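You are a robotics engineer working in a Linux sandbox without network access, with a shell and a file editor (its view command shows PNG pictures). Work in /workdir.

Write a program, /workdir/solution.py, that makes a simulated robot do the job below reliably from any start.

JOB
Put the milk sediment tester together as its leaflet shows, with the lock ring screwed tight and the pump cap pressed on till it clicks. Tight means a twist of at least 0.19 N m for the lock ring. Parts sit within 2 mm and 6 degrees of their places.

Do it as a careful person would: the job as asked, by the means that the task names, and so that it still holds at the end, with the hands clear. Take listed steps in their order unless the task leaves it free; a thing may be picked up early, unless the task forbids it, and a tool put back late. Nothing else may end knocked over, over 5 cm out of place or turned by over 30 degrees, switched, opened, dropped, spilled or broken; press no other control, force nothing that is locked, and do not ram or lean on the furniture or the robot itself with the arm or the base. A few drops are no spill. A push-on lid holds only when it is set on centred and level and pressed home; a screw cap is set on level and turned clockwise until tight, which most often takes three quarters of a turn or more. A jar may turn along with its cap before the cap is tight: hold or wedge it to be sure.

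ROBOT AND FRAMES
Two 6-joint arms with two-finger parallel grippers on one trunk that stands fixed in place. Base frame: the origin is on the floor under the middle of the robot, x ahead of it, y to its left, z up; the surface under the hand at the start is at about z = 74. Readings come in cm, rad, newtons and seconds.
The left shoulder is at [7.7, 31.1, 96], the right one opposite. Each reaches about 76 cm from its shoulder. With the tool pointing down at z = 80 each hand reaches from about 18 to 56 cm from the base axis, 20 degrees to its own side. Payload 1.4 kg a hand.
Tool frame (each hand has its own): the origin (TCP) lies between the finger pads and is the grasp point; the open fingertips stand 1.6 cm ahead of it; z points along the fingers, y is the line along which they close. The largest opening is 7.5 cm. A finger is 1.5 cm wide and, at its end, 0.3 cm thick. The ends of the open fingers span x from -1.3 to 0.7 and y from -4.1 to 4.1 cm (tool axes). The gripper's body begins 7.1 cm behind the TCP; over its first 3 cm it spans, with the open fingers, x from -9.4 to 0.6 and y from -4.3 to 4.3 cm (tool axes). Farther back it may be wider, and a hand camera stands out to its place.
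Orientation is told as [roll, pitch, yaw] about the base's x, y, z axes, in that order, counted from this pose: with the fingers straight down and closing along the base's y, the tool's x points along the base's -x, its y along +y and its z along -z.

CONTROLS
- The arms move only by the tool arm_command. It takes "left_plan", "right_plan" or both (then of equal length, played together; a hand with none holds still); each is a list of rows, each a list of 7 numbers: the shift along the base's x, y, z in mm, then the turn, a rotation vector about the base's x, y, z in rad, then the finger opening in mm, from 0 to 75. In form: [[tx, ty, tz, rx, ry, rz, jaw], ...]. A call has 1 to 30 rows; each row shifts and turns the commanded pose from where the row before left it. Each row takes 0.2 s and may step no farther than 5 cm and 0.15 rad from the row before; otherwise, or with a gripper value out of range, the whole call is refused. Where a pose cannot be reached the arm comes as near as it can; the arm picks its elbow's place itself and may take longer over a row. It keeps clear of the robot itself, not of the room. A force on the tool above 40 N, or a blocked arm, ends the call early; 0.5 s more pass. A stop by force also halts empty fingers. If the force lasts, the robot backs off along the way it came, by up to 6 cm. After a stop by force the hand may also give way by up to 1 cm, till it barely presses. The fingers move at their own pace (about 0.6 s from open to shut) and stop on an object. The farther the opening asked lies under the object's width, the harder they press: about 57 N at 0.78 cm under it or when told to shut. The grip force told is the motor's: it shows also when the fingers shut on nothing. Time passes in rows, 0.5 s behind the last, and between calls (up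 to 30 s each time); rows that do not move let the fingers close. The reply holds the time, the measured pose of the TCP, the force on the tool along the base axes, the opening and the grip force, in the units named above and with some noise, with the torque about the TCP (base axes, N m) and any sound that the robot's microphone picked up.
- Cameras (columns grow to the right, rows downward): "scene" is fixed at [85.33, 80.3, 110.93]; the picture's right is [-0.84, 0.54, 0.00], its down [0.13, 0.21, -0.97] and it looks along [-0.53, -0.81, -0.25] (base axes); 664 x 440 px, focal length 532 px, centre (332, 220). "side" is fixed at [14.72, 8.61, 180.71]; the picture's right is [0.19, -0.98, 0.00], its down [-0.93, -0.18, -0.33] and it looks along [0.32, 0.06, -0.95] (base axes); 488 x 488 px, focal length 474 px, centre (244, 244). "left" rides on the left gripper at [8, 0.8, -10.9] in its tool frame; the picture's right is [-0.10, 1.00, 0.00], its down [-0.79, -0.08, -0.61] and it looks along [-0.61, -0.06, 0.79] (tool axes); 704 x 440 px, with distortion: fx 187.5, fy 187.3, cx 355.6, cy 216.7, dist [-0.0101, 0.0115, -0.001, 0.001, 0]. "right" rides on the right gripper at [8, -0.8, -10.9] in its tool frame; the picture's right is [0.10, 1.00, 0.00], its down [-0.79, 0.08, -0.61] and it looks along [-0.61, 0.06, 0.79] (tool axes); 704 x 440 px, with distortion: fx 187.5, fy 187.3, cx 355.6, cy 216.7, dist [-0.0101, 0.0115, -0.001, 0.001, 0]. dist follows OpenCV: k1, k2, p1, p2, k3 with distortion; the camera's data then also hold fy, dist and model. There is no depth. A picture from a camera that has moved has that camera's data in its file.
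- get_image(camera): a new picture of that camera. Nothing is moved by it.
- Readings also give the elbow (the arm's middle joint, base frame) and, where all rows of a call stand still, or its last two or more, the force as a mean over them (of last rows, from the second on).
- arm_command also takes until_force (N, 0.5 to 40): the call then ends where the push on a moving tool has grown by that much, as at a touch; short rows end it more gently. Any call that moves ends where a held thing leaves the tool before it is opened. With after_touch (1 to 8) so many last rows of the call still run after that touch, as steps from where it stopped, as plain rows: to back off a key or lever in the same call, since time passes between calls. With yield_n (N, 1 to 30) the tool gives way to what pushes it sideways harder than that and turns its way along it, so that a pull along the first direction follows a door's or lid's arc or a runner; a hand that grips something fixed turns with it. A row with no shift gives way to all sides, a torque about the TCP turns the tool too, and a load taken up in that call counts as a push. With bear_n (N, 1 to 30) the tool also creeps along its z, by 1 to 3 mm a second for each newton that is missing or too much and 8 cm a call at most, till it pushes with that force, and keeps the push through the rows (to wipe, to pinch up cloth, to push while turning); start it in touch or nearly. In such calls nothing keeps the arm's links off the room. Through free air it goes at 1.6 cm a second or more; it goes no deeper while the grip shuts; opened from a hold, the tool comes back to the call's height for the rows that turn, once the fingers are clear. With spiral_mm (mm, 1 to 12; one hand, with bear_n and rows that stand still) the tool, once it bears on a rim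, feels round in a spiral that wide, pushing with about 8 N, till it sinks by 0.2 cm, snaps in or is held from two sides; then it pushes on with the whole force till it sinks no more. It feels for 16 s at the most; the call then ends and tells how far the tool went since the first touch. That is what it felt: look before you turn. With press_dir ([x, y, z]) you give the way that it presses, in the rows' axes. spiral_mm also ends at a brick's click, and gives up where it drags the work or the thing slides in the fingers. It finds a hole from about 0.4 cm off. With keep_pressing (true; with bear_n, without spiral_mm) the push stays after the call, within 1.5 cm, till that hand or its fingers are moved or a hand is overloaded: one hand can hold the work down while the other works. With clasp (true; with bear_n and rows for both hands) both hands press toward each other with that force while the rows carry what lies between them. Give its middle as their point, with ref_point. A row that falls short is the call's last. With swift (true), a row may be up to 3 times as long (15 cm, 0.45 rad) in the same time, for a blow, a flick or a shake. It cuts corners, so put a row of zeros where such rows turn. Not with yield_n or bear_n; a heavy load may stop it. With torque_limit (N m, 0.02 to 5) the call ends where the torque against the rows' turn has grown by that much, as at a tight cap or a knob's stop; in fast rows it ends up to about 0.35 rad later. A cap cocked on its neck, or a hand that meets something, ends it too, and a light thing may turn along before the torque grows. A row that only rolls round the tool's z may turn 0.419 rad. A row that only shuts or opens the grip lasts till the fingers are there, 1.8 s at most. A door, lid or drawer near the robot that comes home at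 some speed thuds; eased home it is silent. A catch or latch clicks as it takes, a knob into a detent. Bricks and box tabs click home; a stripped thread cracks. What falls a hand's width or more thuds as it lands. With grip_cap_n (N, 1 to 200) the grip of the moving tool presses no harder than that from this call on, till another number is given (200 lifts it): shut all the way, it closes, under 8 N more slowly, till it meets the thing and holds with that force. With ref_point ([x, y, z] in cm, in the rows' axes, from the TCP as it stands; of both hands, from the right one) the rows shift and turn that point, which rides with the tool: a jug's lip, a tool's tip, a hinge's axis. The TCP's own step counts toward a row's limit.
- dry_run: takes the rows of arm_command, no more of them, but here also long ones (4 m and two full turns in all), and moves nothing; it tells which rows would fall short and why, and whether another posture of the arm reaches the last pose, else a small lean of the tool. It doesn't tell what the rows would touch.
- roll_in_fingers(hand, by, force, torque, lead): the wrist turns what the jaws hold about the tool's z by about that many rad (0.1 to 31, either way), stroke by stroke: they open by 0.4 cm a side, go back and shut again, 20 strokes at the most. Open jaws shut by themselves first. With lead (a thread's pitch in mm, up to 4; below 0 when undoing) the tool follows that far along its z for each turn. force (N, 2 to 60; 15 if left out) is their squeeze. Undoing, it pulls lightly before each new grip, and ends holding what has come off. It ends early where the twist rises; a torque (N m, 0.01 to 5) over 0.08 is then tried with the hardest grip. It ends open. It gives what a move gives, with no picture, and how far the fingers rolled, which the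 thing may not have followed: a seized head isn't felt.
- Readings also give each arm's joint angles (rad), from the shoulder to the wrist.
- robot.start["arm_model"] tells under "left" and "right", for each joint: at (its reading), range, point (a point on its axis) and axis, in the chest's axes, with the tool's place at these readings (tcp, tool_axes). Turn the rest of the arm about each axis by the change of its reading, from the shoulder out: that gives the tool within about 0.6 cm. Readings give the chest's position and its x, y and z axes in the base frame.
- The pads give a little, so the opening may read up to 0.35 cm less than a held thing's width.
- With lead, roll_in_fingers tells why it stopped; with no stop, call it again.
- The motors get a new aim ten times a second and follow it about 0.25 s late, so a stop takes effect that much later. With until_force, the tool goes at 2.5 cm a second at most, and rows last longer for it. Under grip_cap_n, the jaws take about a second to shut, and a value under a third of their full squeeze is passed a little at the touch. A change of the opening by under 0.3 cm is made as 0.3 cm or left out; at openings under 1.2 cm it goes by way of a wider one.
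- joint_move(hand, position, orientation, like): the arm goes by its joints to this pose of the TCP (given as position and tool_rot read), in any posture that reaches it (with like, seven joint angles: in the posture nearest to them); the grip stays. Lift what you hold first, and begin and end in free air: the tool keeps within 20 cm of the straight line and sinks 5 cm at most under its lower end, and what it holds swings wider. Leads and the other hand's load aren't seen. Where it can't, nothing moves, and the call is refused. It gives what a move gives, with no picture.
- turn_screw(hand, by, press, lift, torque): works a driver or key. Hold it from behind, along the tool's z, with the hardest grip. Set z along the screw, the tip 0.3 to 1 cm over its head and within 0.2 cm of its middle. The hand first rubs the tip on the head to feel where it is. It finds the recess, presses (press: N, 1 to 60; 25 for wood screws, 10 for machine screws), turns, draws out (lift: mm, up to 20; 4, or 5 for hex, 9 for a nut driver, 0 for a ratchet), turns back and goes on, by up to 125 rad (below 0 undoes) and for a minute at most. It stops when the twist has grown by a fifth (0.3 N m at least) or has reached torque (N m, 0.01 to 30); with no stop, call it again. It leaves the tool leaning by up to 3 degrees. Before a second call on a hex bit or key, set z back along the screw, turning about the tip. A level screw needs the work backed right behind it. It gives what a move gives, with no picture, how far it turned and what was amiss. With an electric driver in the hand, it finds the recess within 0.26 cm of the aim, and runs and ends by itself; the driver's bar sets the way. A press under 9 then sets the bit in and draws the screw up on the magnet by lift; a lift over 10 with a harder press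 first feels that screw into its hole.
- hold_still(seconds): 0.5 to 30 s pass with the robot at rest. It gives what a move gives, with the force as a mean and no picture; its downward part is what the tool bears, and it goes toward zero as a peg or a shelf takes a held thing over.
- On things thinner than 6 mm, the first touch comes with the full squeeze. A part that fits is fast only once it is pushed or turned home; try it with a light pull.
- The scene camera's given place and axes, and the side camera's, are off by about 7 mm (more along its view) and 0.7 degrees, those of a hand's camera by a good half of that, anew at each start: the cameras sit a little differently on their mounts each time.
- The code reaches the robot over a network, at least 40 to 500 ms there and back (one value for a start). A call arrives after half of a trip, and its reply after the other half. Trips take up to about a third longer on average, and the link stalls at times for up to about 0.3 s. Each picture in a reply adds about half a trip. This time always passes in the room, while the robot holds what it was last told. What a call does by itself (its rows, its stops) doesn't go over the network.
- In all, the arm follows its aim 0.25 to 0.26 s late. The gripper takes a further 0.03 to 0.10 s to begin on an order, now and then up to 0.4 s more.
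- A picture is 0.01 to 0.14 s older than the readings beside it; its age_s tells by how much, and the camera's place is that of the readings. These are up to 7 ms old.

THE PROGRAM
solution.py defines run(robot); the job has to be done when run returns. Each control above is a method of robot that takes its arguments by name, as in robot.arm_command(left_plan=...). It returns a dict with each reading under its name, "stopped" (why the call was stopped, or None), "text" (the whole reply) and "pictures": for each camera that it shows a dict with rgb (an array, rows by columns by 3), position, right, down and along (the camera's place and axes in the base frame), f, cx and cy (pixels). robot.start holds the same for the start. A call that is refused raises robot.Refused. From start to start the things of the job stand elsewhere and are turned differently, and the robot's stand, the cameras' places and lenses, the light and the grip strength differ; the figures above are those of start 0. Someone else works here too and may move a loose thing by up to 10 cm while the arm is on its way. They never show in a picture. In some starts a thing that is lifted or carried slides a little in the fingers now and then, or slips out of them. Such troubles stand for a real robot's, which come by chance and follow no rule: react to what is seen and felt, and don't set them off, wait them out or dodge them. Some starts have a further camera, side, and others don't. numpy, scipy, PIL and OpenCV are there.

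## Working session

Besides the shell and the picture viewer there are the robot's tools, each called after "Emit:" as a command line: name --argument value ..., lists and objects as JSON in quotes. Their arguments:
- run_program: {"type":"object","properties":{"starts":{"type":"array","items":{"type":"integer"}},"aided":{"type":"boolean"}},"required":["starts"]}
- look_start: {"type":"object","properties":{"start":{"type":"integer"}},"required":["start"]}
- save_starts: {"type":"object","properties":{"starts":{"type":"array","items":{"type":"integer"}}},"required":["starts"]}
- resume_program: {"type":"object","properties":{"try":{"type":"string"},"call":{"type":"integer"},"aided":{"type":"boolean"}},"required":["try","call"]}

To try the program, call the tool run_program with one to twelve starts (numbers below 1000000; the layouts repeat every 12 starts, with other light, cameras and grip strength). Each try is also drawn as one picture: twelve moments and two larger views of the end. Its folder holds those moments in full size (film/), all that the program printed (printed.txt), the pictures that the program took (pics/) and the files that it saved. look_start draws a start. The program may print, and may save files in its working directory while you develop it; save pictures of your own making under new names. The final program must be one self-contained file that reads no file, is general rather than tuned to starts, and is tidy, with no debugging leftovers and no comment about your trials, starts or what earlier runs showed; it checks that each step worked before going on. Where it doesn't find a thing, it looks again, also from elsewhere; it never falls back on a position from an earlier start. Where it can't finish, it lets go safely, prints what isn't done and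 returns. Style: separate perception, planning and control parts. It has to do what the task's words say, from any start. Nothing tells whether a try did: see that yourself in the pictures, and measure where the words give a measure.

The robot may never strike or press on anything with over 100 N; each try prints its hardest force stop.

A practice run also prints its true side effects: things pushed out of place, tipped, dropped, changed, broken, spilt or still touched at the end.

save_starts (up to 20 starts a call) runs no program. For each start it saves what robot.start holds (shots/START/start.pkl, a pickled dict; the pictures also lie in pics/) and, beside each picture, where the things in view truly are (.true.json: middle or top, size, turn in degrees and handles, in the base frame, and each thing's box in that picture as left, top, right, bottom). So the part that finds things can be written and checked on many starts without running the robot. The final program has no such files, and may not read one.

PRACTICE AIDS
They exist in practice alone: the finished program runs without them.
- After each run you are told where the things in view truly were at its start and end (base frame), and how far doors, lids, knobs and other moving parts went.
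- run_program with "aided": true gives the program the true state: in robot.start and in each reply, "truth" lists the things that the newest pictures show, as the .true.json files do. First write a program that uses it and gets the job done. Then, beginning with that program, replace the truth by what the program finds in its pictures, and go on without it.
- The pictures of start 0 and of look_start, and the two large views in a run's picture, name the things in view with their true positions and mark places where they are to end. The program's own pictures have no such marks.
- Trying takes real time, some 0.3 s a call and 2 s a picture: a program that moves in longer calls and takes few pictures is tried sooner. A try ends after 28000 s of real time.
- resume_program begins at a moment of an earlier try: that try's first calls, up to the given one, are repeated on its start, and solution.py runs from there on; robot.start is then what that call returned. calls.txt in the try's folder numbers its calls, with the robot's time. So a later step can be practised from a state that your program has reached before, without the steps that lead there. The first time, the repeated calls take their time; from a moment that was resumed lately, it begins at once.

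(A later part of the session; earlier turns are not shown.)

```bash
cd /workdir; ls; ls src w; wc -l src/*.py; cat src/a_head.py
```

```text
pics
runs
shots
solution.py
src
start0
w
src:
a_head.py
b_models.py
c_percept.py
d_calib.py
e_find.py
g_control.py

w:
__pycache__
a.png
b.png
cache
dev.py
fing.py
fitk.py
geo1.py
geo2.py
kba.py
kin.py
lib.py
mech.py
mont.py
o1.txt
o2.txt
off.py
ortho.py
plot.py
reg.py
right.png
scene.png
sfm.py
side.png
t1.py
t10.py
t11.py
t12.py
t13.py
t14.py
t15.py
t16.py
t17.py
t2.py
t3.py
t4.py
t5.py
t6.py
t7.py
t8.py
t9.py
  141 src/a_head.py
  332 src/b_models.py
  225 src/c_percept.py
  178 src/d_calib.py
  170 src/e_find.py
  102 src/g_control.py
 1148 total
"""Assembles the milk sediment tester with a two-armed robot.

Lengths are in cm and angles in rad, in a frame in which the bench top is level at z = BENCH.

  Models      shapes of the parts, the tester's foot and the gripper
  Perception  self-calibration of the arms, finding the parts, measuring their poses
  Planning    kinematics, clearances, choice of grasps and paths
  Control     guarded moves, picking, fitting, screwing, pressing, and the job's sequence
"""
import functools
import itertools

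import cv2
import numpy as np
from scipy.spatial import ConvexHull

BENCH = 74.0
HANDS = ("left", "right")
UP = np.array([0.0, 0.0, 1.0])
TOOL_DOWN = np.diag([-1.0, 1.0, -1.0])
deg = np.radians
norm = np.linalg.norm


def unit(v):
    return v / np.maximum(norm(v, axis=-1, keepdims=True), 1e-12)


def rot(vector):
    return cv2.Rodrigues(np.asarray(vector, float))[0]


def rot_vector(R):
    v = np.array([R[2, 1] - R[1, 2], R[0, 2] - R[2, 0], R[1, 0] - R[0, 1]]) / 2
    s, c = norm(v), (np.trace(R) - 1) / 2
    if c < -0.99:
        return cv2.Rodrigues(R)[0].ravel()
    return v * (np.arctan2(s, c) / s if s > 1e-9 else 1.0)


def rot_between(a, b):
    """The least rotation that takes the unit vector a to b."""
    v = np.cross(a, b)
    if norm(v) < 1e-9:
        return np.eye(3) if a @ b > 0 else rot(np.pi * unit(np.cross(a, [0.3, 1.0, 0.1])))
    return rot(unit(v) * np.arctan2(norm(v), a @ b))


def angle_between(a, b):
    return np.arctan2(norm(np.cross(a, b)), a @ b)


def orthonormal(M):
    u, _, vt = np.linalg.svd(M)
    return u @ vt


def axis_rot(k, angle):
    """The rotation about axis k (0, 1, 2 for x, y, z), for one angle or an array of them."""
    c, s, i, j = np.cos(angle), np.sin(angle), (k + 1) % 3, (k + 2) % 3
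    R = np.zeros(np.shape(angle) + (3, 3))
    R[..., k, k], R[..., i, i], R[..., j, j], R[..., j, i], R[..., i, j] = 1, c, c, s, -s
    return R


def tool_axes(heading, tilt, lean=0.0):
    """Tool axes with the fingers tilted from straight down toward heading, and leaning sideways."""
    return axis_rot(2, heading) @ axis_rot(1, -tilt) @ axis_rot(0, lean) @ TOOL_DOWN


def heading_of(v):
    return np.arctan2(v[..., 1], v[..., 0])


def level(heading):
    """The horizontal unit vector with this heading."""
    return axis_rot(2, heading)[..., 0]


def wrapped(angle):
    return (angle + np.pi) % (2 * np.pi) - np.pi


def combinations(*values):
    """Every combination of the given values, as one flat array for each of them."""
    return [a.ravel() for a in np.meshgrid(*values, indexing="ij")]


def lattice(reach, step, axes=np.eye(3)):
    ticks = np.arange(-round(reach / step), round(reach / step) + 1) * step
    return np.array(combinations(*[ticks] * len(axes))).T @ np.asarray(axes)


def times(R, v):
    return (R @ np.asarray(v, float)[..., None])[..., 0]


class Pose:
    """A rigid transform, or an array of them."""

    def __init__(self, p=(0, 0, 0), R=np.eye(3)):
        self.p, self.R = np.array(p, float), np.array(R, float)

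    def __matmul__(self, other):
        return Pose(self.p + times(self.R, other.p), self.R @ other.R)

    def __getitem__(self, index):
        return Pose(self.p[index], self.R[index])

    @property
    def inverse(self):
        return Pose(-self.p @ self.R, self.R.T)

    @property
    def axis(self):
        return self.R[..., 2]

    def apply(self, X):
        if self.R.ndim == 2:
            return np.asarray(X) @ self.R.T + self.p
        return X @ self.R.swapaxes(1, 2) + self.p[:, None]

    def local(self, X):
        return (np.asarray(X) - self.p) @ self.R

    def shifted(self, shift):
        return Pose(self.p + shift, self.R)

    def turned(self, R, about):
        return Pose(about + times(R, self.p - about), R @ self.R)

    def stepped(self, step):
        return Pose(self.p + step[:3], rot(step[3:]) @ self.R)

    def minus(self, other):
        """The step (shift, rotation vector) that leads from other to this pose."""
        return np.r_[self.p - other.p, rot_vector(self.R @ other.R.T)]


class Failure(Exception):
    """A step that did not work out."""
```

```bash
cd /workdir; cat src/b_models.py
```

```text
# ======================================================================================
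# Models
# ======================================================================================

STEP, DARK_LINE = 0, 1  # kinds of edges in a picture


def edge_rows(points, tangents, kind=STEP, weight=1.0, label=0):
    """Edge samples as rows of point, tangent, kind, weight and label."""
    n = len(points)
    return np.c_[points, np.broadcast_to(tangents, (n, 3)), np.tile([kind, weight, label], (n, 1))]


def line_edge(a, b, spacing, **how):
    a, b = np.asarray(a, float), np.asarray(b, float)
    n = max(2, int(norm(b - a) / spacing))
    return edge_rows(a + (b - a) * ((np.arange(n) + 0.5) / n)[:, None], unit(b - a), **how)


def circle_edge(centre, u, v, radius, spacing, **how):
    n = int(np.clip(2 * np.pi * radius / spacing, 10, 120))
    t = (np.arange(n) * 2 * np.pi / n)[:, None]
    return edge_rows(centre + radius * (np.cos(t) * u + np.sin(t) * v), np.cos(t) * v - np.sin(t) * u, **how)


def grazing_normals(eye, point, direction, radius):
    """Normals of a cylinder along its two outlines, as seen from the eye."""
    d = eye - point
    d = d - (d @ direction) * direction
    c = radius / max(norm(d), 1e-9)
    if c >= 1:
        return []
    u = unit(d)
    return [c * u + s * np.sqrt(1 - c * c) * np.cross(direction, u) for s in (1, -1)]


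def outside(excess):
    """Signed distance from a box, given how far a point lies beyond each pair of its faces."""
    return norm(excess.clip(min=0), axis=-1) + excess.max(-1).clip(max=0)


class Convex:
    """A convex solid that may hide things from a camera."""

    def __init__(self, corners):
        self.planes = np.unique(ConvexHull(corners).equations.round(6), axis=0)

    def hides(self, X, eye, margin=0.0):
        start = X @ self.planes[:, :3].T + self.planes[:, 3] - margin
        rate = (eye - X) @ self.planes[:, :3].T
        t = -start / np.where(np.abs(rate) < 1e-9, 1e-9, rate)
        enter = np.where(rate < 0, t, 0).max(1).clip(min=0)
        leave = np.where(rate >= 0, t, 1).min(1).clip(max=1)
        return enter < leave


def box_corners(low, high):
    return np.array(list(itertools.product(*zip(low, high))), float)


class Turned:
    """A body of revolution about its z axis, with its foot at z = 0.

    outline: its opaque cross-section as (r, z) corners; circles: (r, z, weight) of its rims;
    walls: (r, z0, z1, weight) of its outer walls; marks: (r, z) of printed rings; ball: (r, z).
    """
    CELL = 0.025

    def __init__(self, outline, circles, walls, marks=(), ball=None):
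        self.outline, self.circles, self.walls = np.array(outline, float), circles, walls
        self.marks, self.ball = marks, ball
        self.radius = self.outline[:, 0].max()
        self.height = max(self.outline[:, 1].max(), max(w[2] for w in walls), sum(ball or (0,)))
        self.drums = [w[:3] for w in walls]
        grid = np.zeros((int(self.height / self.CELL) + 6, int(self.radius / self.CELL) + 6), np.uint8)
        cv2.fillPoly(grid, [np.round(self.outline / self.CELL + [0, 2]).astype(np.int32)], 1)
        if ball:
            cv2.circle(grid, (0, round(ball[1] / self.CELL) + 2), round(ball[0] / self.CELL), 1, -1)
        self.solid = cv2.erode(grid, np.ones((3, 3), np.uint8)).astype(bool)

    def hides(self, X, eye):
        centre, reach = UP * self.height / 2, np.hypot(self.radius, self.height / 2)
        ray = unit(eye - X)
        middle = ((centre - X) * ray).sum(1)
        half = np.sqrt((reach ** 2 - ((centre - X) ** 2).sum(1) + middle ** 2).clip(min=0))
        near, far = (middle - half).clip(min=0.06), np.minimum(middle + half, norm(eye - X, axis=1))
        hidden, test = np.zeros(len(X), bool), np.flatnonzero(far > near)
        if len(test):
            t = near[test, None] + (far - near)[test, None] * np.linspace(0, 1, 48) ** 1.5
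            P = X[test, None] + t[..., None] * ray[test, None]
            i = np.round(P[..., 2] / self.CELL + 2).astype(int).clip(0, self.solid.shape[0] - 1)
            j = np.round(np.hypot(P[..., 0], P[..., 1]) / self.CELL).astype(int).clip(0, self.solid.shape[1] - 1)
            hidden[test] = self.solid[i, j].any(1)
        return hidden

    def gap(self, X):
        """Distance of points from the body, taken as solid within its walls."""
        r, z = np.hypot(X[..., 0], X[..., 1]), X[..., 2]
        gaps = [outside(np.stack([r - radius, np.maximum(z0 - z, z - z1)], -1)) for radius, z0, z1 in self.drums]
        if self.ball:
            gaps.append(np.hypot(r, z - self.ball[1]) - self.ball[0])
        return np.min(gaps, 0)

    def edges(self, eye, spacing):
        ex, ey = np.eye(3)[:2]
        rows = [circle_edge(UP * z, ex, ey, r, spacing, weight=w, label=k) for k, (r, z, w) in enumerate(self.circles)]
        rows += [circle_edge(UP * z, ex, ey, r, spacing, kind=DARK_LINE, label=20 + k) for k, (r, z) in enumerate(self.marks)]
        for k, (r, z0, z1, w) in enumerate(self.walls):
            rows += [line_edge(r * n + UP * z0, r * n + UP * z1, spacing, weight=w, label=40 + k)
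                     for n in grazing_normals(eye, np.zeros(3), UP, r)]
        if self.ball:
            r, centre = self.ball[0], UP * self.ball[1]
            c, R = min(r / norm(eye - centre), 0.99), rot_between(UP, unit(eye - centre))
            rows.append(circle_edge(centre + c * r * R[:, 2], R[:, 0], R[:, 1], r * np.sqrt(1 - c * c), spacing, label=60))
        rows = np.vstack(rows)
        return rows[~self.hides(rows[:, :3], eye)]


class Block:
    """A box with rounded edges, standing on z = 0, centred on the z axis."""

    def __init__(self, size, rounding, creases, foot=1.0):
        self.half, self.rounding, self.creases, self.foot = np.array(size) / 2, rounding, creases, foot
        self.centre = UP * size[2] / 2
        inner = self.half - 0.3 * rounding - 0.03
        self.solid = Convex(box_corners(self.centre - inner, self.centre + inner))

    def hides(self, X, eye):
        return self.solid.hides(X, eye)

    def gap(self, X):
        return outside(np.abs(X - self.centre) - self.half)

    def edges(self, eye, spacing):
        rows, core, axes = [], self.half - self.rounding, np.eye(3)
        for k, si, sj in itertools.product(range(3), (1, -1), (1, -1)):
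            a, b, along = si * axes[(k + 1) % 3], sj * axes[(k + 2) % 3], axes[k]
            middle = self.centre + (a + b) * core
            normals = [n for n in grazing_normals(eye, middle, along, self.rounding) if n @ a >= 0 and n @ b >= 0]
            weight = self.foot if (a + b)[2] < 0 else 1.0
            label = k + 3 * int((a + b)[2] < 0)
            if not normals and self.creases and min((eye - middle) @ a, (eye - middle) @ b) > 0:
                normals, weight, label = [unit(a + b)], self.creases, label + 6
            for n in normals:
                point, length = middle + self.rounding * n, core[k] - 0.2
                if length > 0.3:
                    rows.append(line_edge(point - length * along, point + length * along, spacing, weight=weight, label=label))
        return np.vstack(rows) if rows else np.zeros((0, 9))


class Group:
    """Several shapes, each at its own offset."""

    def __init__(self, *members):
        self.members = [(shape, np.array(offset, float)) for shape, offset in members]

    def hides(self, X, eye, but=None):
        hidden = np.zeros(len(X), bool)
        for k, (shape, offset) in enumerate(self.members):
            if k != but:
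                hidden |= shape.hides(X - offset, eye - offset)
        return hidden

    def gap(self, X):
        return np.min([shape.gap(X - offset) for shape, offset in self.members], 0)

    def edges(self, eye, spacing):
        parts = []
        for k, (shape, offset) in enumerate(self.members):
            rows = shape.edges(eye - offset, spacing)
            rows[:, :3] += offset
            rows[:, 8] += 100 * k
            parts.append(rows[~self.hides(rows[:, :3], eye, but=k)])
        return np.vstack(parts)


def tube(inner, outer, height):
    return [(inner, 0), (outer, 0), (outer, height), (inner, height)]


def plain_disc(radius, height, foot=0.6):
    return Turned(tube(0, radius, height), [(radius, height, 1), (radius, 0, foot)], [(radius, 0, height, 1)])


# The tester's foot, with x toward the leaflet, and the tray that stands beside it.
NECK_TOP = 7.0
NECK = Turned(tube(1.6, 2.33, 2.4), [(2.34, 2.4, 1), (1.58, 2.4, 1)], [(2.33, 0.2, 2.2, 0.7)])
FOOT = Group((Block((11.85, 13.8, 0.83), 0.1, 0.25, 0.4), (0, 0, 0)),
             (Block((8.18, 8.18, 3.58), 0.6, 0, 0.7), (0, 0, 0.83)),
             (NECK, (0, 0, 4.6)))
POST = Turned(tube(0, 1.1, 1.6), [(1.1, 0, 0.3)], [(1.1, 0, 1.6, 0.7)])
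CUP = Turned(tube(1.5, 2.0, 1.6), [(2.0, 1.6, 0.5), (1.5, 1.6, 0.5)], [(2.0, 0, 1.6, 0.7)])
TRAY = Group((Block((21, 8.05, 0.65), 0.08, 0.5, 0.7), (0, 0, 0.03)),
             (POST, (-7, 0, 0.6)), (POST, (0, 0, 0.6)), (CUP, (7, 0, 0.6)))
TRAY_BESIDE_FOOT = Pose((-2, 14, 0))
LEAFLET_WIDTH = 44

INSERT = Turned([(0.5, 0), (1.55, 0), (1.55, 1.2), (2.25, 1.2), (2.25, 2.3), (1.8, 2.3), (1.8, 1.9), (0.5, 1.9)],
                [(2.24, 2.3, 1), (1.83, 2.27, 0.6), (2.25, 1.2, 1), (1.55, 0.03, 0.7), (0.5, 1.9, 0.5), (0.5, 0, 0.5)],
                [(2.24, 1.2, 2.3, 1), (1.55, 0, 1.2, 1)])
SIEVE = plain_disc(1.76, 1.0)
SEAL = Turned(tube(1.8, 2.25, 1.4), [(2.24, 1.36, 1), (1.8, 1.38, 0.7), (2.24, 0.04, 1), (1.8, 0.04, 1)], [(2.25, 0, 1.4, 1)])
PAD = plain_disc(1.7, 0.4)
BARREL = Turned([(1.3, 0), (1.65, 0), (1.65, 0.3), (2.25, 0.3), (2.25, 0.65), (1.3, 0.65)],
                [(2.24, 0.65, 1), (1.3, 0.66, 0.8), (2.23, 0.34, 0.5), (1.65, 0, 0.4), (1.87, 9.98, 0.7)],
                [(2.25, 0.3, 0.65, 1), (1.87, 1.0, 10, 0.6)],
                marks=[(1.88, 3.87 + 1.5 * k) for k in range(4)])
LOCK = Turned([(2.4, 0), (2.88, 0), (2.88, 4.5), (1.96, 4.5), (1.96, 4.0), (2.4, 4.0)],
              [(2.85, 4.5, 1), (1.95, 4.5, 1), (2.88, 0.03, 1), (2.42, 0, 0.5)], [(2.89, 0, 4.3, 1)])
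CAP = Turned([(1.95, 0), (2.43, 0), (2.43, 2.0), (0.8, 2.0), (0.8, 3.5), (0, 3.5), (0, 1.2), (1.95, 1.2)],
             [(2.43, 0, 1), (2.42, 2.0, 0.8), (1.97, 0, 0.3)], [(2.42, 0, 2.0, 1)], ball=(2.45, 5.63))


def beads(*knots):
    """Overlapping spheres (x, y, z, r) along a line through the given ones."""
    rows = [np.array(knots[0], float)[None]]
    for a, b in zip(np.array(knots, float), np.array(knots[1:], float)):
        n = int(np.ceil(norm(b[:3] - a[:3]) / (0.35 + 0.6 * (a[3] + b[3]))))
        rows.append(np.linspace(a, b, n + 1)[1:])
    return np.vstack(rows)


class Gripper:
    """The hand at one opening, in its tool frame."""
    CORNER = np.array([0.6, 0.0, 1.6])  # of a fingertip, on the side of the camera
    OUTLINE = ([(0.6, 0.29, 1.5), (0.6, 0.51, 0.3), (0.6, 0.67, -0.7), (0.6, 1.0, -1.7), (0.6, 2.22, -4.6)],
               [(-0.6, 0.02, 1.5), (-1.23, 0.01, 0.8), (-1.98, 0.03, 0), (-4.68, 0.21, -3)],
               [(0.6, 0.06, 1.6), (0.6, 0.18, 1.6)])  # of a finger: its outer edge, its inner edge and its tip
    FINGER = np.vstack([beads((0.48, 0, 1.48, 0.12), (0.3, 0, -0.7, 0.3), (-0.6, 0, -5.6, 1.2), (-8.2, 0, -5.9, 1.2)),
                        beads((0, 0, 1.48, 0.12), (-0.6, 0, 1.48, 0.12), (-2.4, 0, -0.8, 0.3), (-5.6, 0, -4.2, 0.8)),
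                        beads((-0.8, 0, 0, 0.25), (-3.0, 0, -4.0, 0.9))])
    BODY = np.vstack([*(beads((-0.9, y, -8.3, 1.5), (-7.9, y, -8.3, 1.5)) for y in (-3, 0, 3)),
                      beads((-4.4, 0, -12, 3), (-4.4, 0, -17, 3)),
                      beads((0, 0, -12, 0.7), (7, 0, -12, 0.7)), [(8.7, 0, -11.8, 1.7)]])

    def __init__(self, opening):
        self.half = h = opening / 2
        tip = box_corners((-0.65, 0, 1.55), (0.6, 0.28, 1.6))
        neck = box_corners((-2.7, 0.05, -0.75), (0.6, 0.68, -0.7))
        root = [(-5.5, 0.2, -3.7), *box_corners((-9.2, 0.2, -7), (0.6, 2.5, -5.2))]
        self.pieces = [Convex((np.array(piece) + (0, h, 0)) * (1, side, 1)) for piece in ([*tip, *neck], [*neck, *root]) for side in (1, -1)]
        self.pieces += [Convex(box_corners((-9.4, -4.6, -9.5), (0.7, 4.6, -5.7))), Convex(box_corners((-7.3, -3, -22), (-1.5, 3, -9)))]
        finger = self.FINGER + np.outer(h + self.FINGER[:, 3], (0, 1, 0, 0))
        self.spheres = np.vstack([finger, finger * (1, -1, 1, 1), self.BODY])
        self.spheres[:, 3] += np.minimum(0.07 * norm(self.spheres[:, [0, 2]] - (0, 1.6), axis=1), 0.8)

    def hides(self, X, eye, margin=0.1):
        return np.any([piece.hides(X, eye, margin) for piece in self.pieces], 0)

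    def edges(self, eye, spacing):
        """The fingers' outline as the hand's own camera sees it."""
        lines = [(np.array(line) + (0, self.half, 0)) * (1, side, 1) for line in self.OUTLINE for side in (1, -1)]
        return np.vstack([line_edge(a, b, spacing) for line in lines for a, b in zip(line, line[1:])])


class Arm:
    """Kinematics of one arm: a swivel, three parallel hinges, a sideways hinge and a roll."""
    STIFFNESS = np.array([80, 80, 80, 10, 10, 10.0])  # N m per rad

    def __init__(self, model, chest):
        used = [0, 1, 3, 4, 5, 6]
        at, point = np.array(model["at"])[used], np.array(model["point"])[used] + chest
        self.limits = np.array(model["range"])[used]
        self.base = point[0] * (1, 1, 0)
        tool = Pose(np.array(model["tcp"]) + chest, orthonormal(np.array(model["tool_axes"]).T))
        wrist = point[5] + ((point[4] - point[5]) @ tool.axis) * tool.axis
        self.wrist_in_tool = tool.local(wrist)
        chain = np.array([((p - self.base) @ level(heading_of(wrist - self.base)), p[2]) for p in (*point[1:4], wrist)])
        self.shoulder, links = chain[0], np.diff(chain, axis=0)
        self.lengths = norm(links, axis=1)
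        self.slants = wrapped(np.arctan2(*links.T) - np.cumsum(at[1:4]))

    def joint_points(self, q):
        """Shoulder, elbow, the wrist's hinge and the wrist's middle."""
        angles = np.cumsum(q[..., 1:4], -1) + self.slants
        links = self.lengths[:, None] * np.stack([np.sin(angles), np.cos(angles)], -1)
        chain = self.shoulder + np.concatenate([0 * links[..., :1, :], np.cumsum(links, -2)], -2)
        return self.base + chain[..., :1] * level(q[..., :1]) + chain[..., 1:] * UP

    def hinge_axes(self, q):
        return axis_rot(2, q[..., 0]) @ axis_rot(1, q[..., 1:4].sum(-1) - np.pi)

    def forward(self, q):
        R = self.hinge_axes(q) @ axis_rot(0, np.pi / 2 - q[..., 4]) @ axis_rot(2, -q[..., 5]) @ TOOL_DOWN
        return Pose(self.joint_points(q)[..., 3, :] - times(R, self.wrist_in_tool), R)

    def inverse(self, pose):
        """Joint angles for the pose, with the elbow up; out of reach they have the arm stretched."""
        wrist = pose.p + times(pose.R, self.wrist_in_tool) - self.base
        swivel = heading_of(wrist)
        M = axis_rot(2, -swivel) @ pose.R @ TOOL_DOWN
        pitch = np.arctan2(M[..., 0, 2], M[..., 2, 2]) + np.pi
        upper, fore, last = self.lengths
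        r = np.hypot(wrist[..., 0], wrist[..., 1]) - self.shoulder[0] - last * np.sin(pitch + self.slants[2])
        z = wrist[..., 2] - self.shoulder[1] - last * np.cos(pitch + self.slants[2])
        bend = np.arccos(((r * r + z * z - upper ** 2 - fore ** 2) / (2 * upper * fore)).clip(-1, 1))
        lift = np.arctan2(r, z) - np.arctan2(fore * np.sin(bend), upper + fore * np.cos(bend))
        second, third = lift - self.slants[0], lift + bend - self.slants[1]
        return np.stack([swivel, second, third - second, pitch - third,
                         np.pi / 2 + np.arcsin(M[..., 1, 2].clip(-1, 1)), -np.arctan2(M[..., 1, 0], M[..., 1, 1])], -1)

    def leeway(self, q):
        """How far the joints are from their nearest limit; the elbow must stay well bent."""
        to_limits = np.minimum(q - self.limits[:, 0], self.limits[:, 1] - q).min(-1)
        return np.minimum(to_limits, 0.5 * (q[..., 2] - deg(28)))

    def axes(self, q):
        """The joints' axes and a point on each."""
        hinge, points = self.hinge_axes(q), self.joint_points(q)
        axes = np.stack([UP + 0 * hinge[..., 0], *[hinge[..., 1]] * 3, -hinge[..., 0], self.forward(q).axis], -2)
        return axes, np.concatenate([self.base + 0 * points[..., :1, :], points, points[..., 3:, :]], -2)

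    def jacobian(self, q, point):
        axes, through = self.axes(q)
        return np.vstack([np.cross(axes, point - through).T, axes.T])

    def weight_torques(self, q):
        """Roughly what the arm's own weight asks of each joint, in N m."""
        (axes, at), tool = self.axes(q), self.forward(q)
        masses = [(1.0, at[..., 1:3, :].mean(-2), 1), (1.0, at[..., 2:4, :].mean(-2), 2), (0.4, at[..., 3, :], 2),
                  (0.4, at[..., 4, :], 4), (0.7, tool.p + times(tool.R, (-4, 0, -10)), 5)]
        return sum(0.098 * mass * (np.cross(UP, middle[..., None, :] - at) * axes).sum(-1) * (np.arange(6) <= last)
                   for mass, middle, last in masses)

    def link_spheres(self, q):
        """Spheres round the forearm and the wrist's motors: their middles and radii."""
        _, elbow, hinge, wrist = np.moveaxis(self.joint_points(q), -2, 0)
        outward = self.hinge_axes(q)[..., 0]
        middles = [elbow + t * (hinge - elbow) for t in (0, 0.25, 0.5, 0.75, 1)] + [wrist + 3 * outward, wrist + 6 * outward]
        return np.stack(middles, -2), np.array([6, 6, 6, 6, 5.5, 4.2, 4.2])
```

```bash
cd /workdir; cat src/c_percept.py
```

```text
# ======================================================================================
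# Perception: pictures and the fitting of shapes to their edges
# ======================================================================================

class Estimate:
    """A pose to be refined, with what was believed of it before."""
    size = 6

    def __init__(self, pose):
        self.pose, self.prior, self.information = pose, None, None

    def believe(self, shift, turn, pose=None):
        """Take pose (else the present one) as a prior, with these deviations per world axis."""
        self.prior = pose or self.pose
        self.information = np.diag(np.r_[np.broadcast_to(shift, 3), np.broadcast_to(turn, 3)] ** -2.0)
        return self

    def error(self):
        return self.pose.minus(self.prior)

    def step(self, delta):
        self.pose = self.pose.stepped(delta)


class Body(Estimate):
    def __init__(self, shape, pose):
        super().__init__(pose)
        self.shape = shape

    def hides(self, X, eye):
        return self.shape.hides(self.pose.local(X), self.pose.local(eye))

    def gap(self, X):
        return self.shape.gap(self.pose.local(X))


class View(Estimate):
    """A picture with the pose of its camera (x right, y down, z along)."""
    blockers = ()

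    def __init__(self, picture):
        axes = orthonormal(np.array([picture["right"], picture["down"], picture["along"]], float).T)
        super().__init__(Pose(picture["position"], axes))
        self.rgb = np.ascontiguousarray(picture["rgb"], np.uint8)
        self.focal = np.array([picture["f"], picture.get("fy", picture["f"])], float)
        self.centre = np.array([picture["cx"], picture["cy"]], float)
        self.dist = np.array(picture.get("dist", np.zeros(5)), float)

    def image(self):
        return self.rgb.astype(np.float32)

    def field(self):
        return edge_field(self.image, 0.9)

    def bench_colour(self):
        X = lattice(1, 0.05, [(14, 0, 0), (0, 36, 0)]) + (47, -4, BENCH)
        colours = self.sample(self.project(X[self.sees(X)]), method=cv2.INTER_LINEAR) if self.sees(X).any() else self.image[0]
        green = colours[:, 1] > 1.05 * np.maximum(colours[:, 0], colours[:, 2])
        return np.median(colours[green] if green.sum() > 20 else colours, 0) + 1

    def project(self, X):
        P = self.pose.local(X)
        z = np.maximum(P[..., 2], 0.05)
        x, y = P[..., 0] / z, P[..., 1] / z
        k1, k2, p1, p2, k3 = self.dist
        r2 = np.minimum(x * x + y * y, 5.0)
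        k = 1 + r2 * (k1 + r2 * (k2 + r2 * k3))
        u = x * k + 2 * p1 * x * y + p2 * (r2 + 2 * x * x)
        v = y * k + 2 * p2 * x * y + p1 * (r2 + 2 * y * y)
        return np.stack([u, v], -1) * self.focal + self.centre

    def normalised(self, pixels):
        K = np.array([[self.focal[0], 0, self.centre[0]], [0, self.focal[1], self.centre[1]], [0, 0, 1]])
        points = np.asarray(pixels, float).reshape(-1, 1, 2)
        return cv2.undistortPointsIter(points, K, self.dist, None, None, (3, 30, 1e-9)).reshape(-1, 2)

    def frames(self, X, border=4):
        uv, (rows, columns) = self.project(X), self.rgb.shape[:2]
        inside = (uv > border).all(-1) & (uv < [columns - 1 - border, rows - 1 - border]).all(-1)
        return inside & (self.pose.local(X)[..., 2] > 1.0)

    def sees(self, X, scene=()):
        """Which points lie in the picture and are hidden neither by a hand nor by the scene."""
        seen = self.frames(X)
        for thing in [*self.blockers, *scene]:
            if seen.any():
                seen[seen] = ~thing.hides(X[seen], self.pose.p)
        return seen

    def pixel_size(self, X):
        return max(self.pose.local(X)[2], 0.4 * norm(X - self.pose.p)) / self.focal[0]

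    def sample(self, uv, image=None, method=cv2.INTER_CUBIC):
        image = self.image if image is None else image
        flat = uv.reshape(-1, 2).clip(-99, 9999).astype(np.float32)
        grid = np.r_[flat, np.zeros((-len(flat) % 256, 2), np.float32)].reshape(-1, 256, 2)
        values = cv2.remap(image, grid, None, method, borderMode=cv2.BORDER_REPLICATE)
        return values.reshape(grid.shape[0] * 256, -1)[:len(flat)].reshape(*uv.shape[:-1], -1)


def edge_field(image, blur, faint=0.16):
    """Per pixel the direction of the edge as (cos 2a, sin 2a), fading to zero where there is none."""
    smooth = cv2.GaussianBlur(np.sqrt(image.clip(min=0) + 10), (0, 0), blur)
    gx, gy = cv2.Sobel(smooth, -1, 1, 0, scale=0.125), cv2.Sobel(smooth, -1, 0, 1, scale=0.125)
    xx, yy, xy = (gx * gx).sum(2), (gy * gy).sum(2), (gx * gy).sum(2)
    energy = xx + yy + 1e-9
    gain = 1 / (energy + faint * np.sqrt(energy) + faint ** 2 / 2)
    return np.dstack([(xx - yy) * gain, 2 * xy * gain])


class Outline:
    """The edges of a body that a view should show."""

    def __init__(self, view, body, scene=(), spacing=2.0):
        eye = body.pose.local(view.pose.p)
        rows = body.shape.edges(eye, spacing * view.pixel_size(body.pose.p))
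        if len(rows):
            rows = rows[view.sees(body.pose.apply(rows[:, :3]), [b for b in scene if b is not body])]
        self.view, self.body = view, body
        self.points, self.tangents, self.kind, self.weight, self.label = rows[:, :3], rows[:, 3:6], *rows[:, 6:].T

    def place(self):
        """The samples in the world, their pixels and their normals in the picture."""
        X = self.body.pose.apply(self.points)
        uv = self.view.project(X)
        t = unit(self.view.project(X + 0.01 * self.tangents @ self.body.pose.R.T) - uv)
        return X, uv, np.c_[t[:, 1], -t[:, 0]]

    def support(self, shifts=None):
        """Sum of the picture's agreement with the samples, for each shift of the body, and its most."""
        shifts = np.zeros((1, 3)) if shifts is None else shifts
        if not len(self.points):
            return np.zeros(len(shifts)), 0.0
        X, _, n = self.place()
        field = self.view.sample(self.view.project(X + shifts[:, None]), self.view.field, cv2.INTER_LINEAR)
        wanted = np.c_[n[:, 0] ** 2 - n[:, 1] ** 2, 2 * n[:, 0] * n[:, 1]] * self.weight[:, None]
        return (field * wanted).sum((1, 2)), self.weight.sum()

    def search(self, reach):
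        """Look across each sample, up to reach pixels, for the picture's edge."""
        _, uv, n = self.place()
        s = np.arange(-reach - 3.0, reach + 3.01, 0.5)
        along = np.c_[-n[:, 1], n[:, 0]]
        pixels = uv[:, None, None] + s[:, None, None] * n[:, None, None] + np.array([-1, 0, 1])[:, None] * along[:, None, None]
        profile = self.view.sample(pixels).mean(2)
        x = np.arange(-4, 5) * 0.5
        bell = np.exp(-x * x / (2 * 0.65 ** 2))
        slope = x * bell / (x * x * bell).sum()
        trough = (x * x - (x * x * bell).sum() / bell.sum()) * bell
        windows = np.lib.stride_tricks.sliding_window_view(profile, 9, axis=1)
        response = np.where(self.kind[:, None] == DARK_LINE,
                            (windows.mean(2) @ (4 * trough / np.abs(trough).sum())).clip(min=0),
                            norm(windows @ slope, axis=2))
        s, before, here, after = s[5:-5], response[:, :-2], response[:, 1:-1], response[:, 2:]
        peak = (here >= before) & (here > after)
        merit = peak * np.sqrt(here) * np.exp(-0.5 * (s / (0.6 * reach + 0.3)) ** 2)
        i, k = np.arange(len(uv)), merit.argmax(1)
        bend = np.minimum(before[i, k] - 2 * here[i, k] + after[i, k], -1e-6)
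        offset = s[k] + 0.25 * ((before[i, k] - after[i, k]) / bend).clip(-1, 1)
        strength = here[i, k] * peak[i, k]
        self.found = uv + offset[:, None] * n
        self.trust = self.weight * strength ** 2 / (strength ** 2 + 9.0 ** 2)
        self.scale = 0.3 * reach + 0.05

    def misses(self):
        _, uv, n = self.place()
        return ((self.found - uv) * n).sum(1)

    def linearise(self):
        X, uv, n = self.place()
        miss = ((self.found - uv) * n).sum(1)
        a = np.stack([((self.view.project(X + 0.01 * e) - uv) * n).sum(1) for e in np.eye(3)], 1) / 0.01
        w = np.sqrt(self.trust / (1 + (miss / self.scale) ** 2) ** 2) / 0.6
        J = np.c_[a, np.cross(X - self.body.pose.p, a), -a, -np.cross(X - self.view.pose.p, a)] * w[:, None]
        return [self.body, self.view], J.T @ J, -J.T @ (miss * w)


def solve_step(free, factors):
    """One Gauss-Newton step on the free estimates; gives the covariance of each."""
    ends = np.cumsum([e.size for e in free])
    span = {id(e): np.arange(end - e.size, end) for e, end in zip(free, ends)}
    H, g = 1e-4 * np.eye(ends[-1]), np.zeros(ends[-1])
    for e in free:
        if e.information is not None:
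            H[np.ix_(span[id(e)], span[id(e)])] += e.information
            g[span[id(e)]] += e.information @ e.error()
    for factor in factors:
        members, Hf, gf = factor.linearise()
        index = np.concatenate([span.get(id(e), np.full(e.size, -1)) for e in members])
        own = np.flatnonzero(index >= 0)
        H[np.ix_(index[own], index[own])] += Hf[np.ix_(own, own)]
        g[index[own]] += gf[own]
    covariance = np.linalg.inv(H)
    delta = -covariance @ g
    for e in free:
        e.step(delta[span[id(e)]])
        e.covariance = covariance[np.ix_(span[id(e)], span[id(e)])]


def fit(views, bodies, free, reaches=(3, 2, 1.5), scene=(), factors=()):
    """Move the free views and bodies until the bodies' edges lie on those in the pictures."""
    scene = [*bodies, *(b for b in scene if b not in bodies)]
    outlines = []
    for k, reach in enumerate(reaches):
        if k == 0 or reaches[k - 1] > 2:
            outlines = [Outline(v, b, scene) for v in views for b in bodies]
            outlines = [o for o in outlines if len(o.points) > 3]
        for outline in outlines:
            outline.search(reach)
        for _ in range(3):
            solve_step(free, [*outlines, *factors])
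    return outlines


def agreement(views, body, scene=(), shifts=None):
    """How well the pictures bear out a body's edges (about 0 to 0.8), and on how many samples."""
    results = [Outline(v, body, scene, 3.0).support(shifts) for v in views]
    count = sum(r[1] for r in results)
    score = sum(r[0] for r in results) / (count + 5.0)
    return (score[0] if shifts is None else score), count
```

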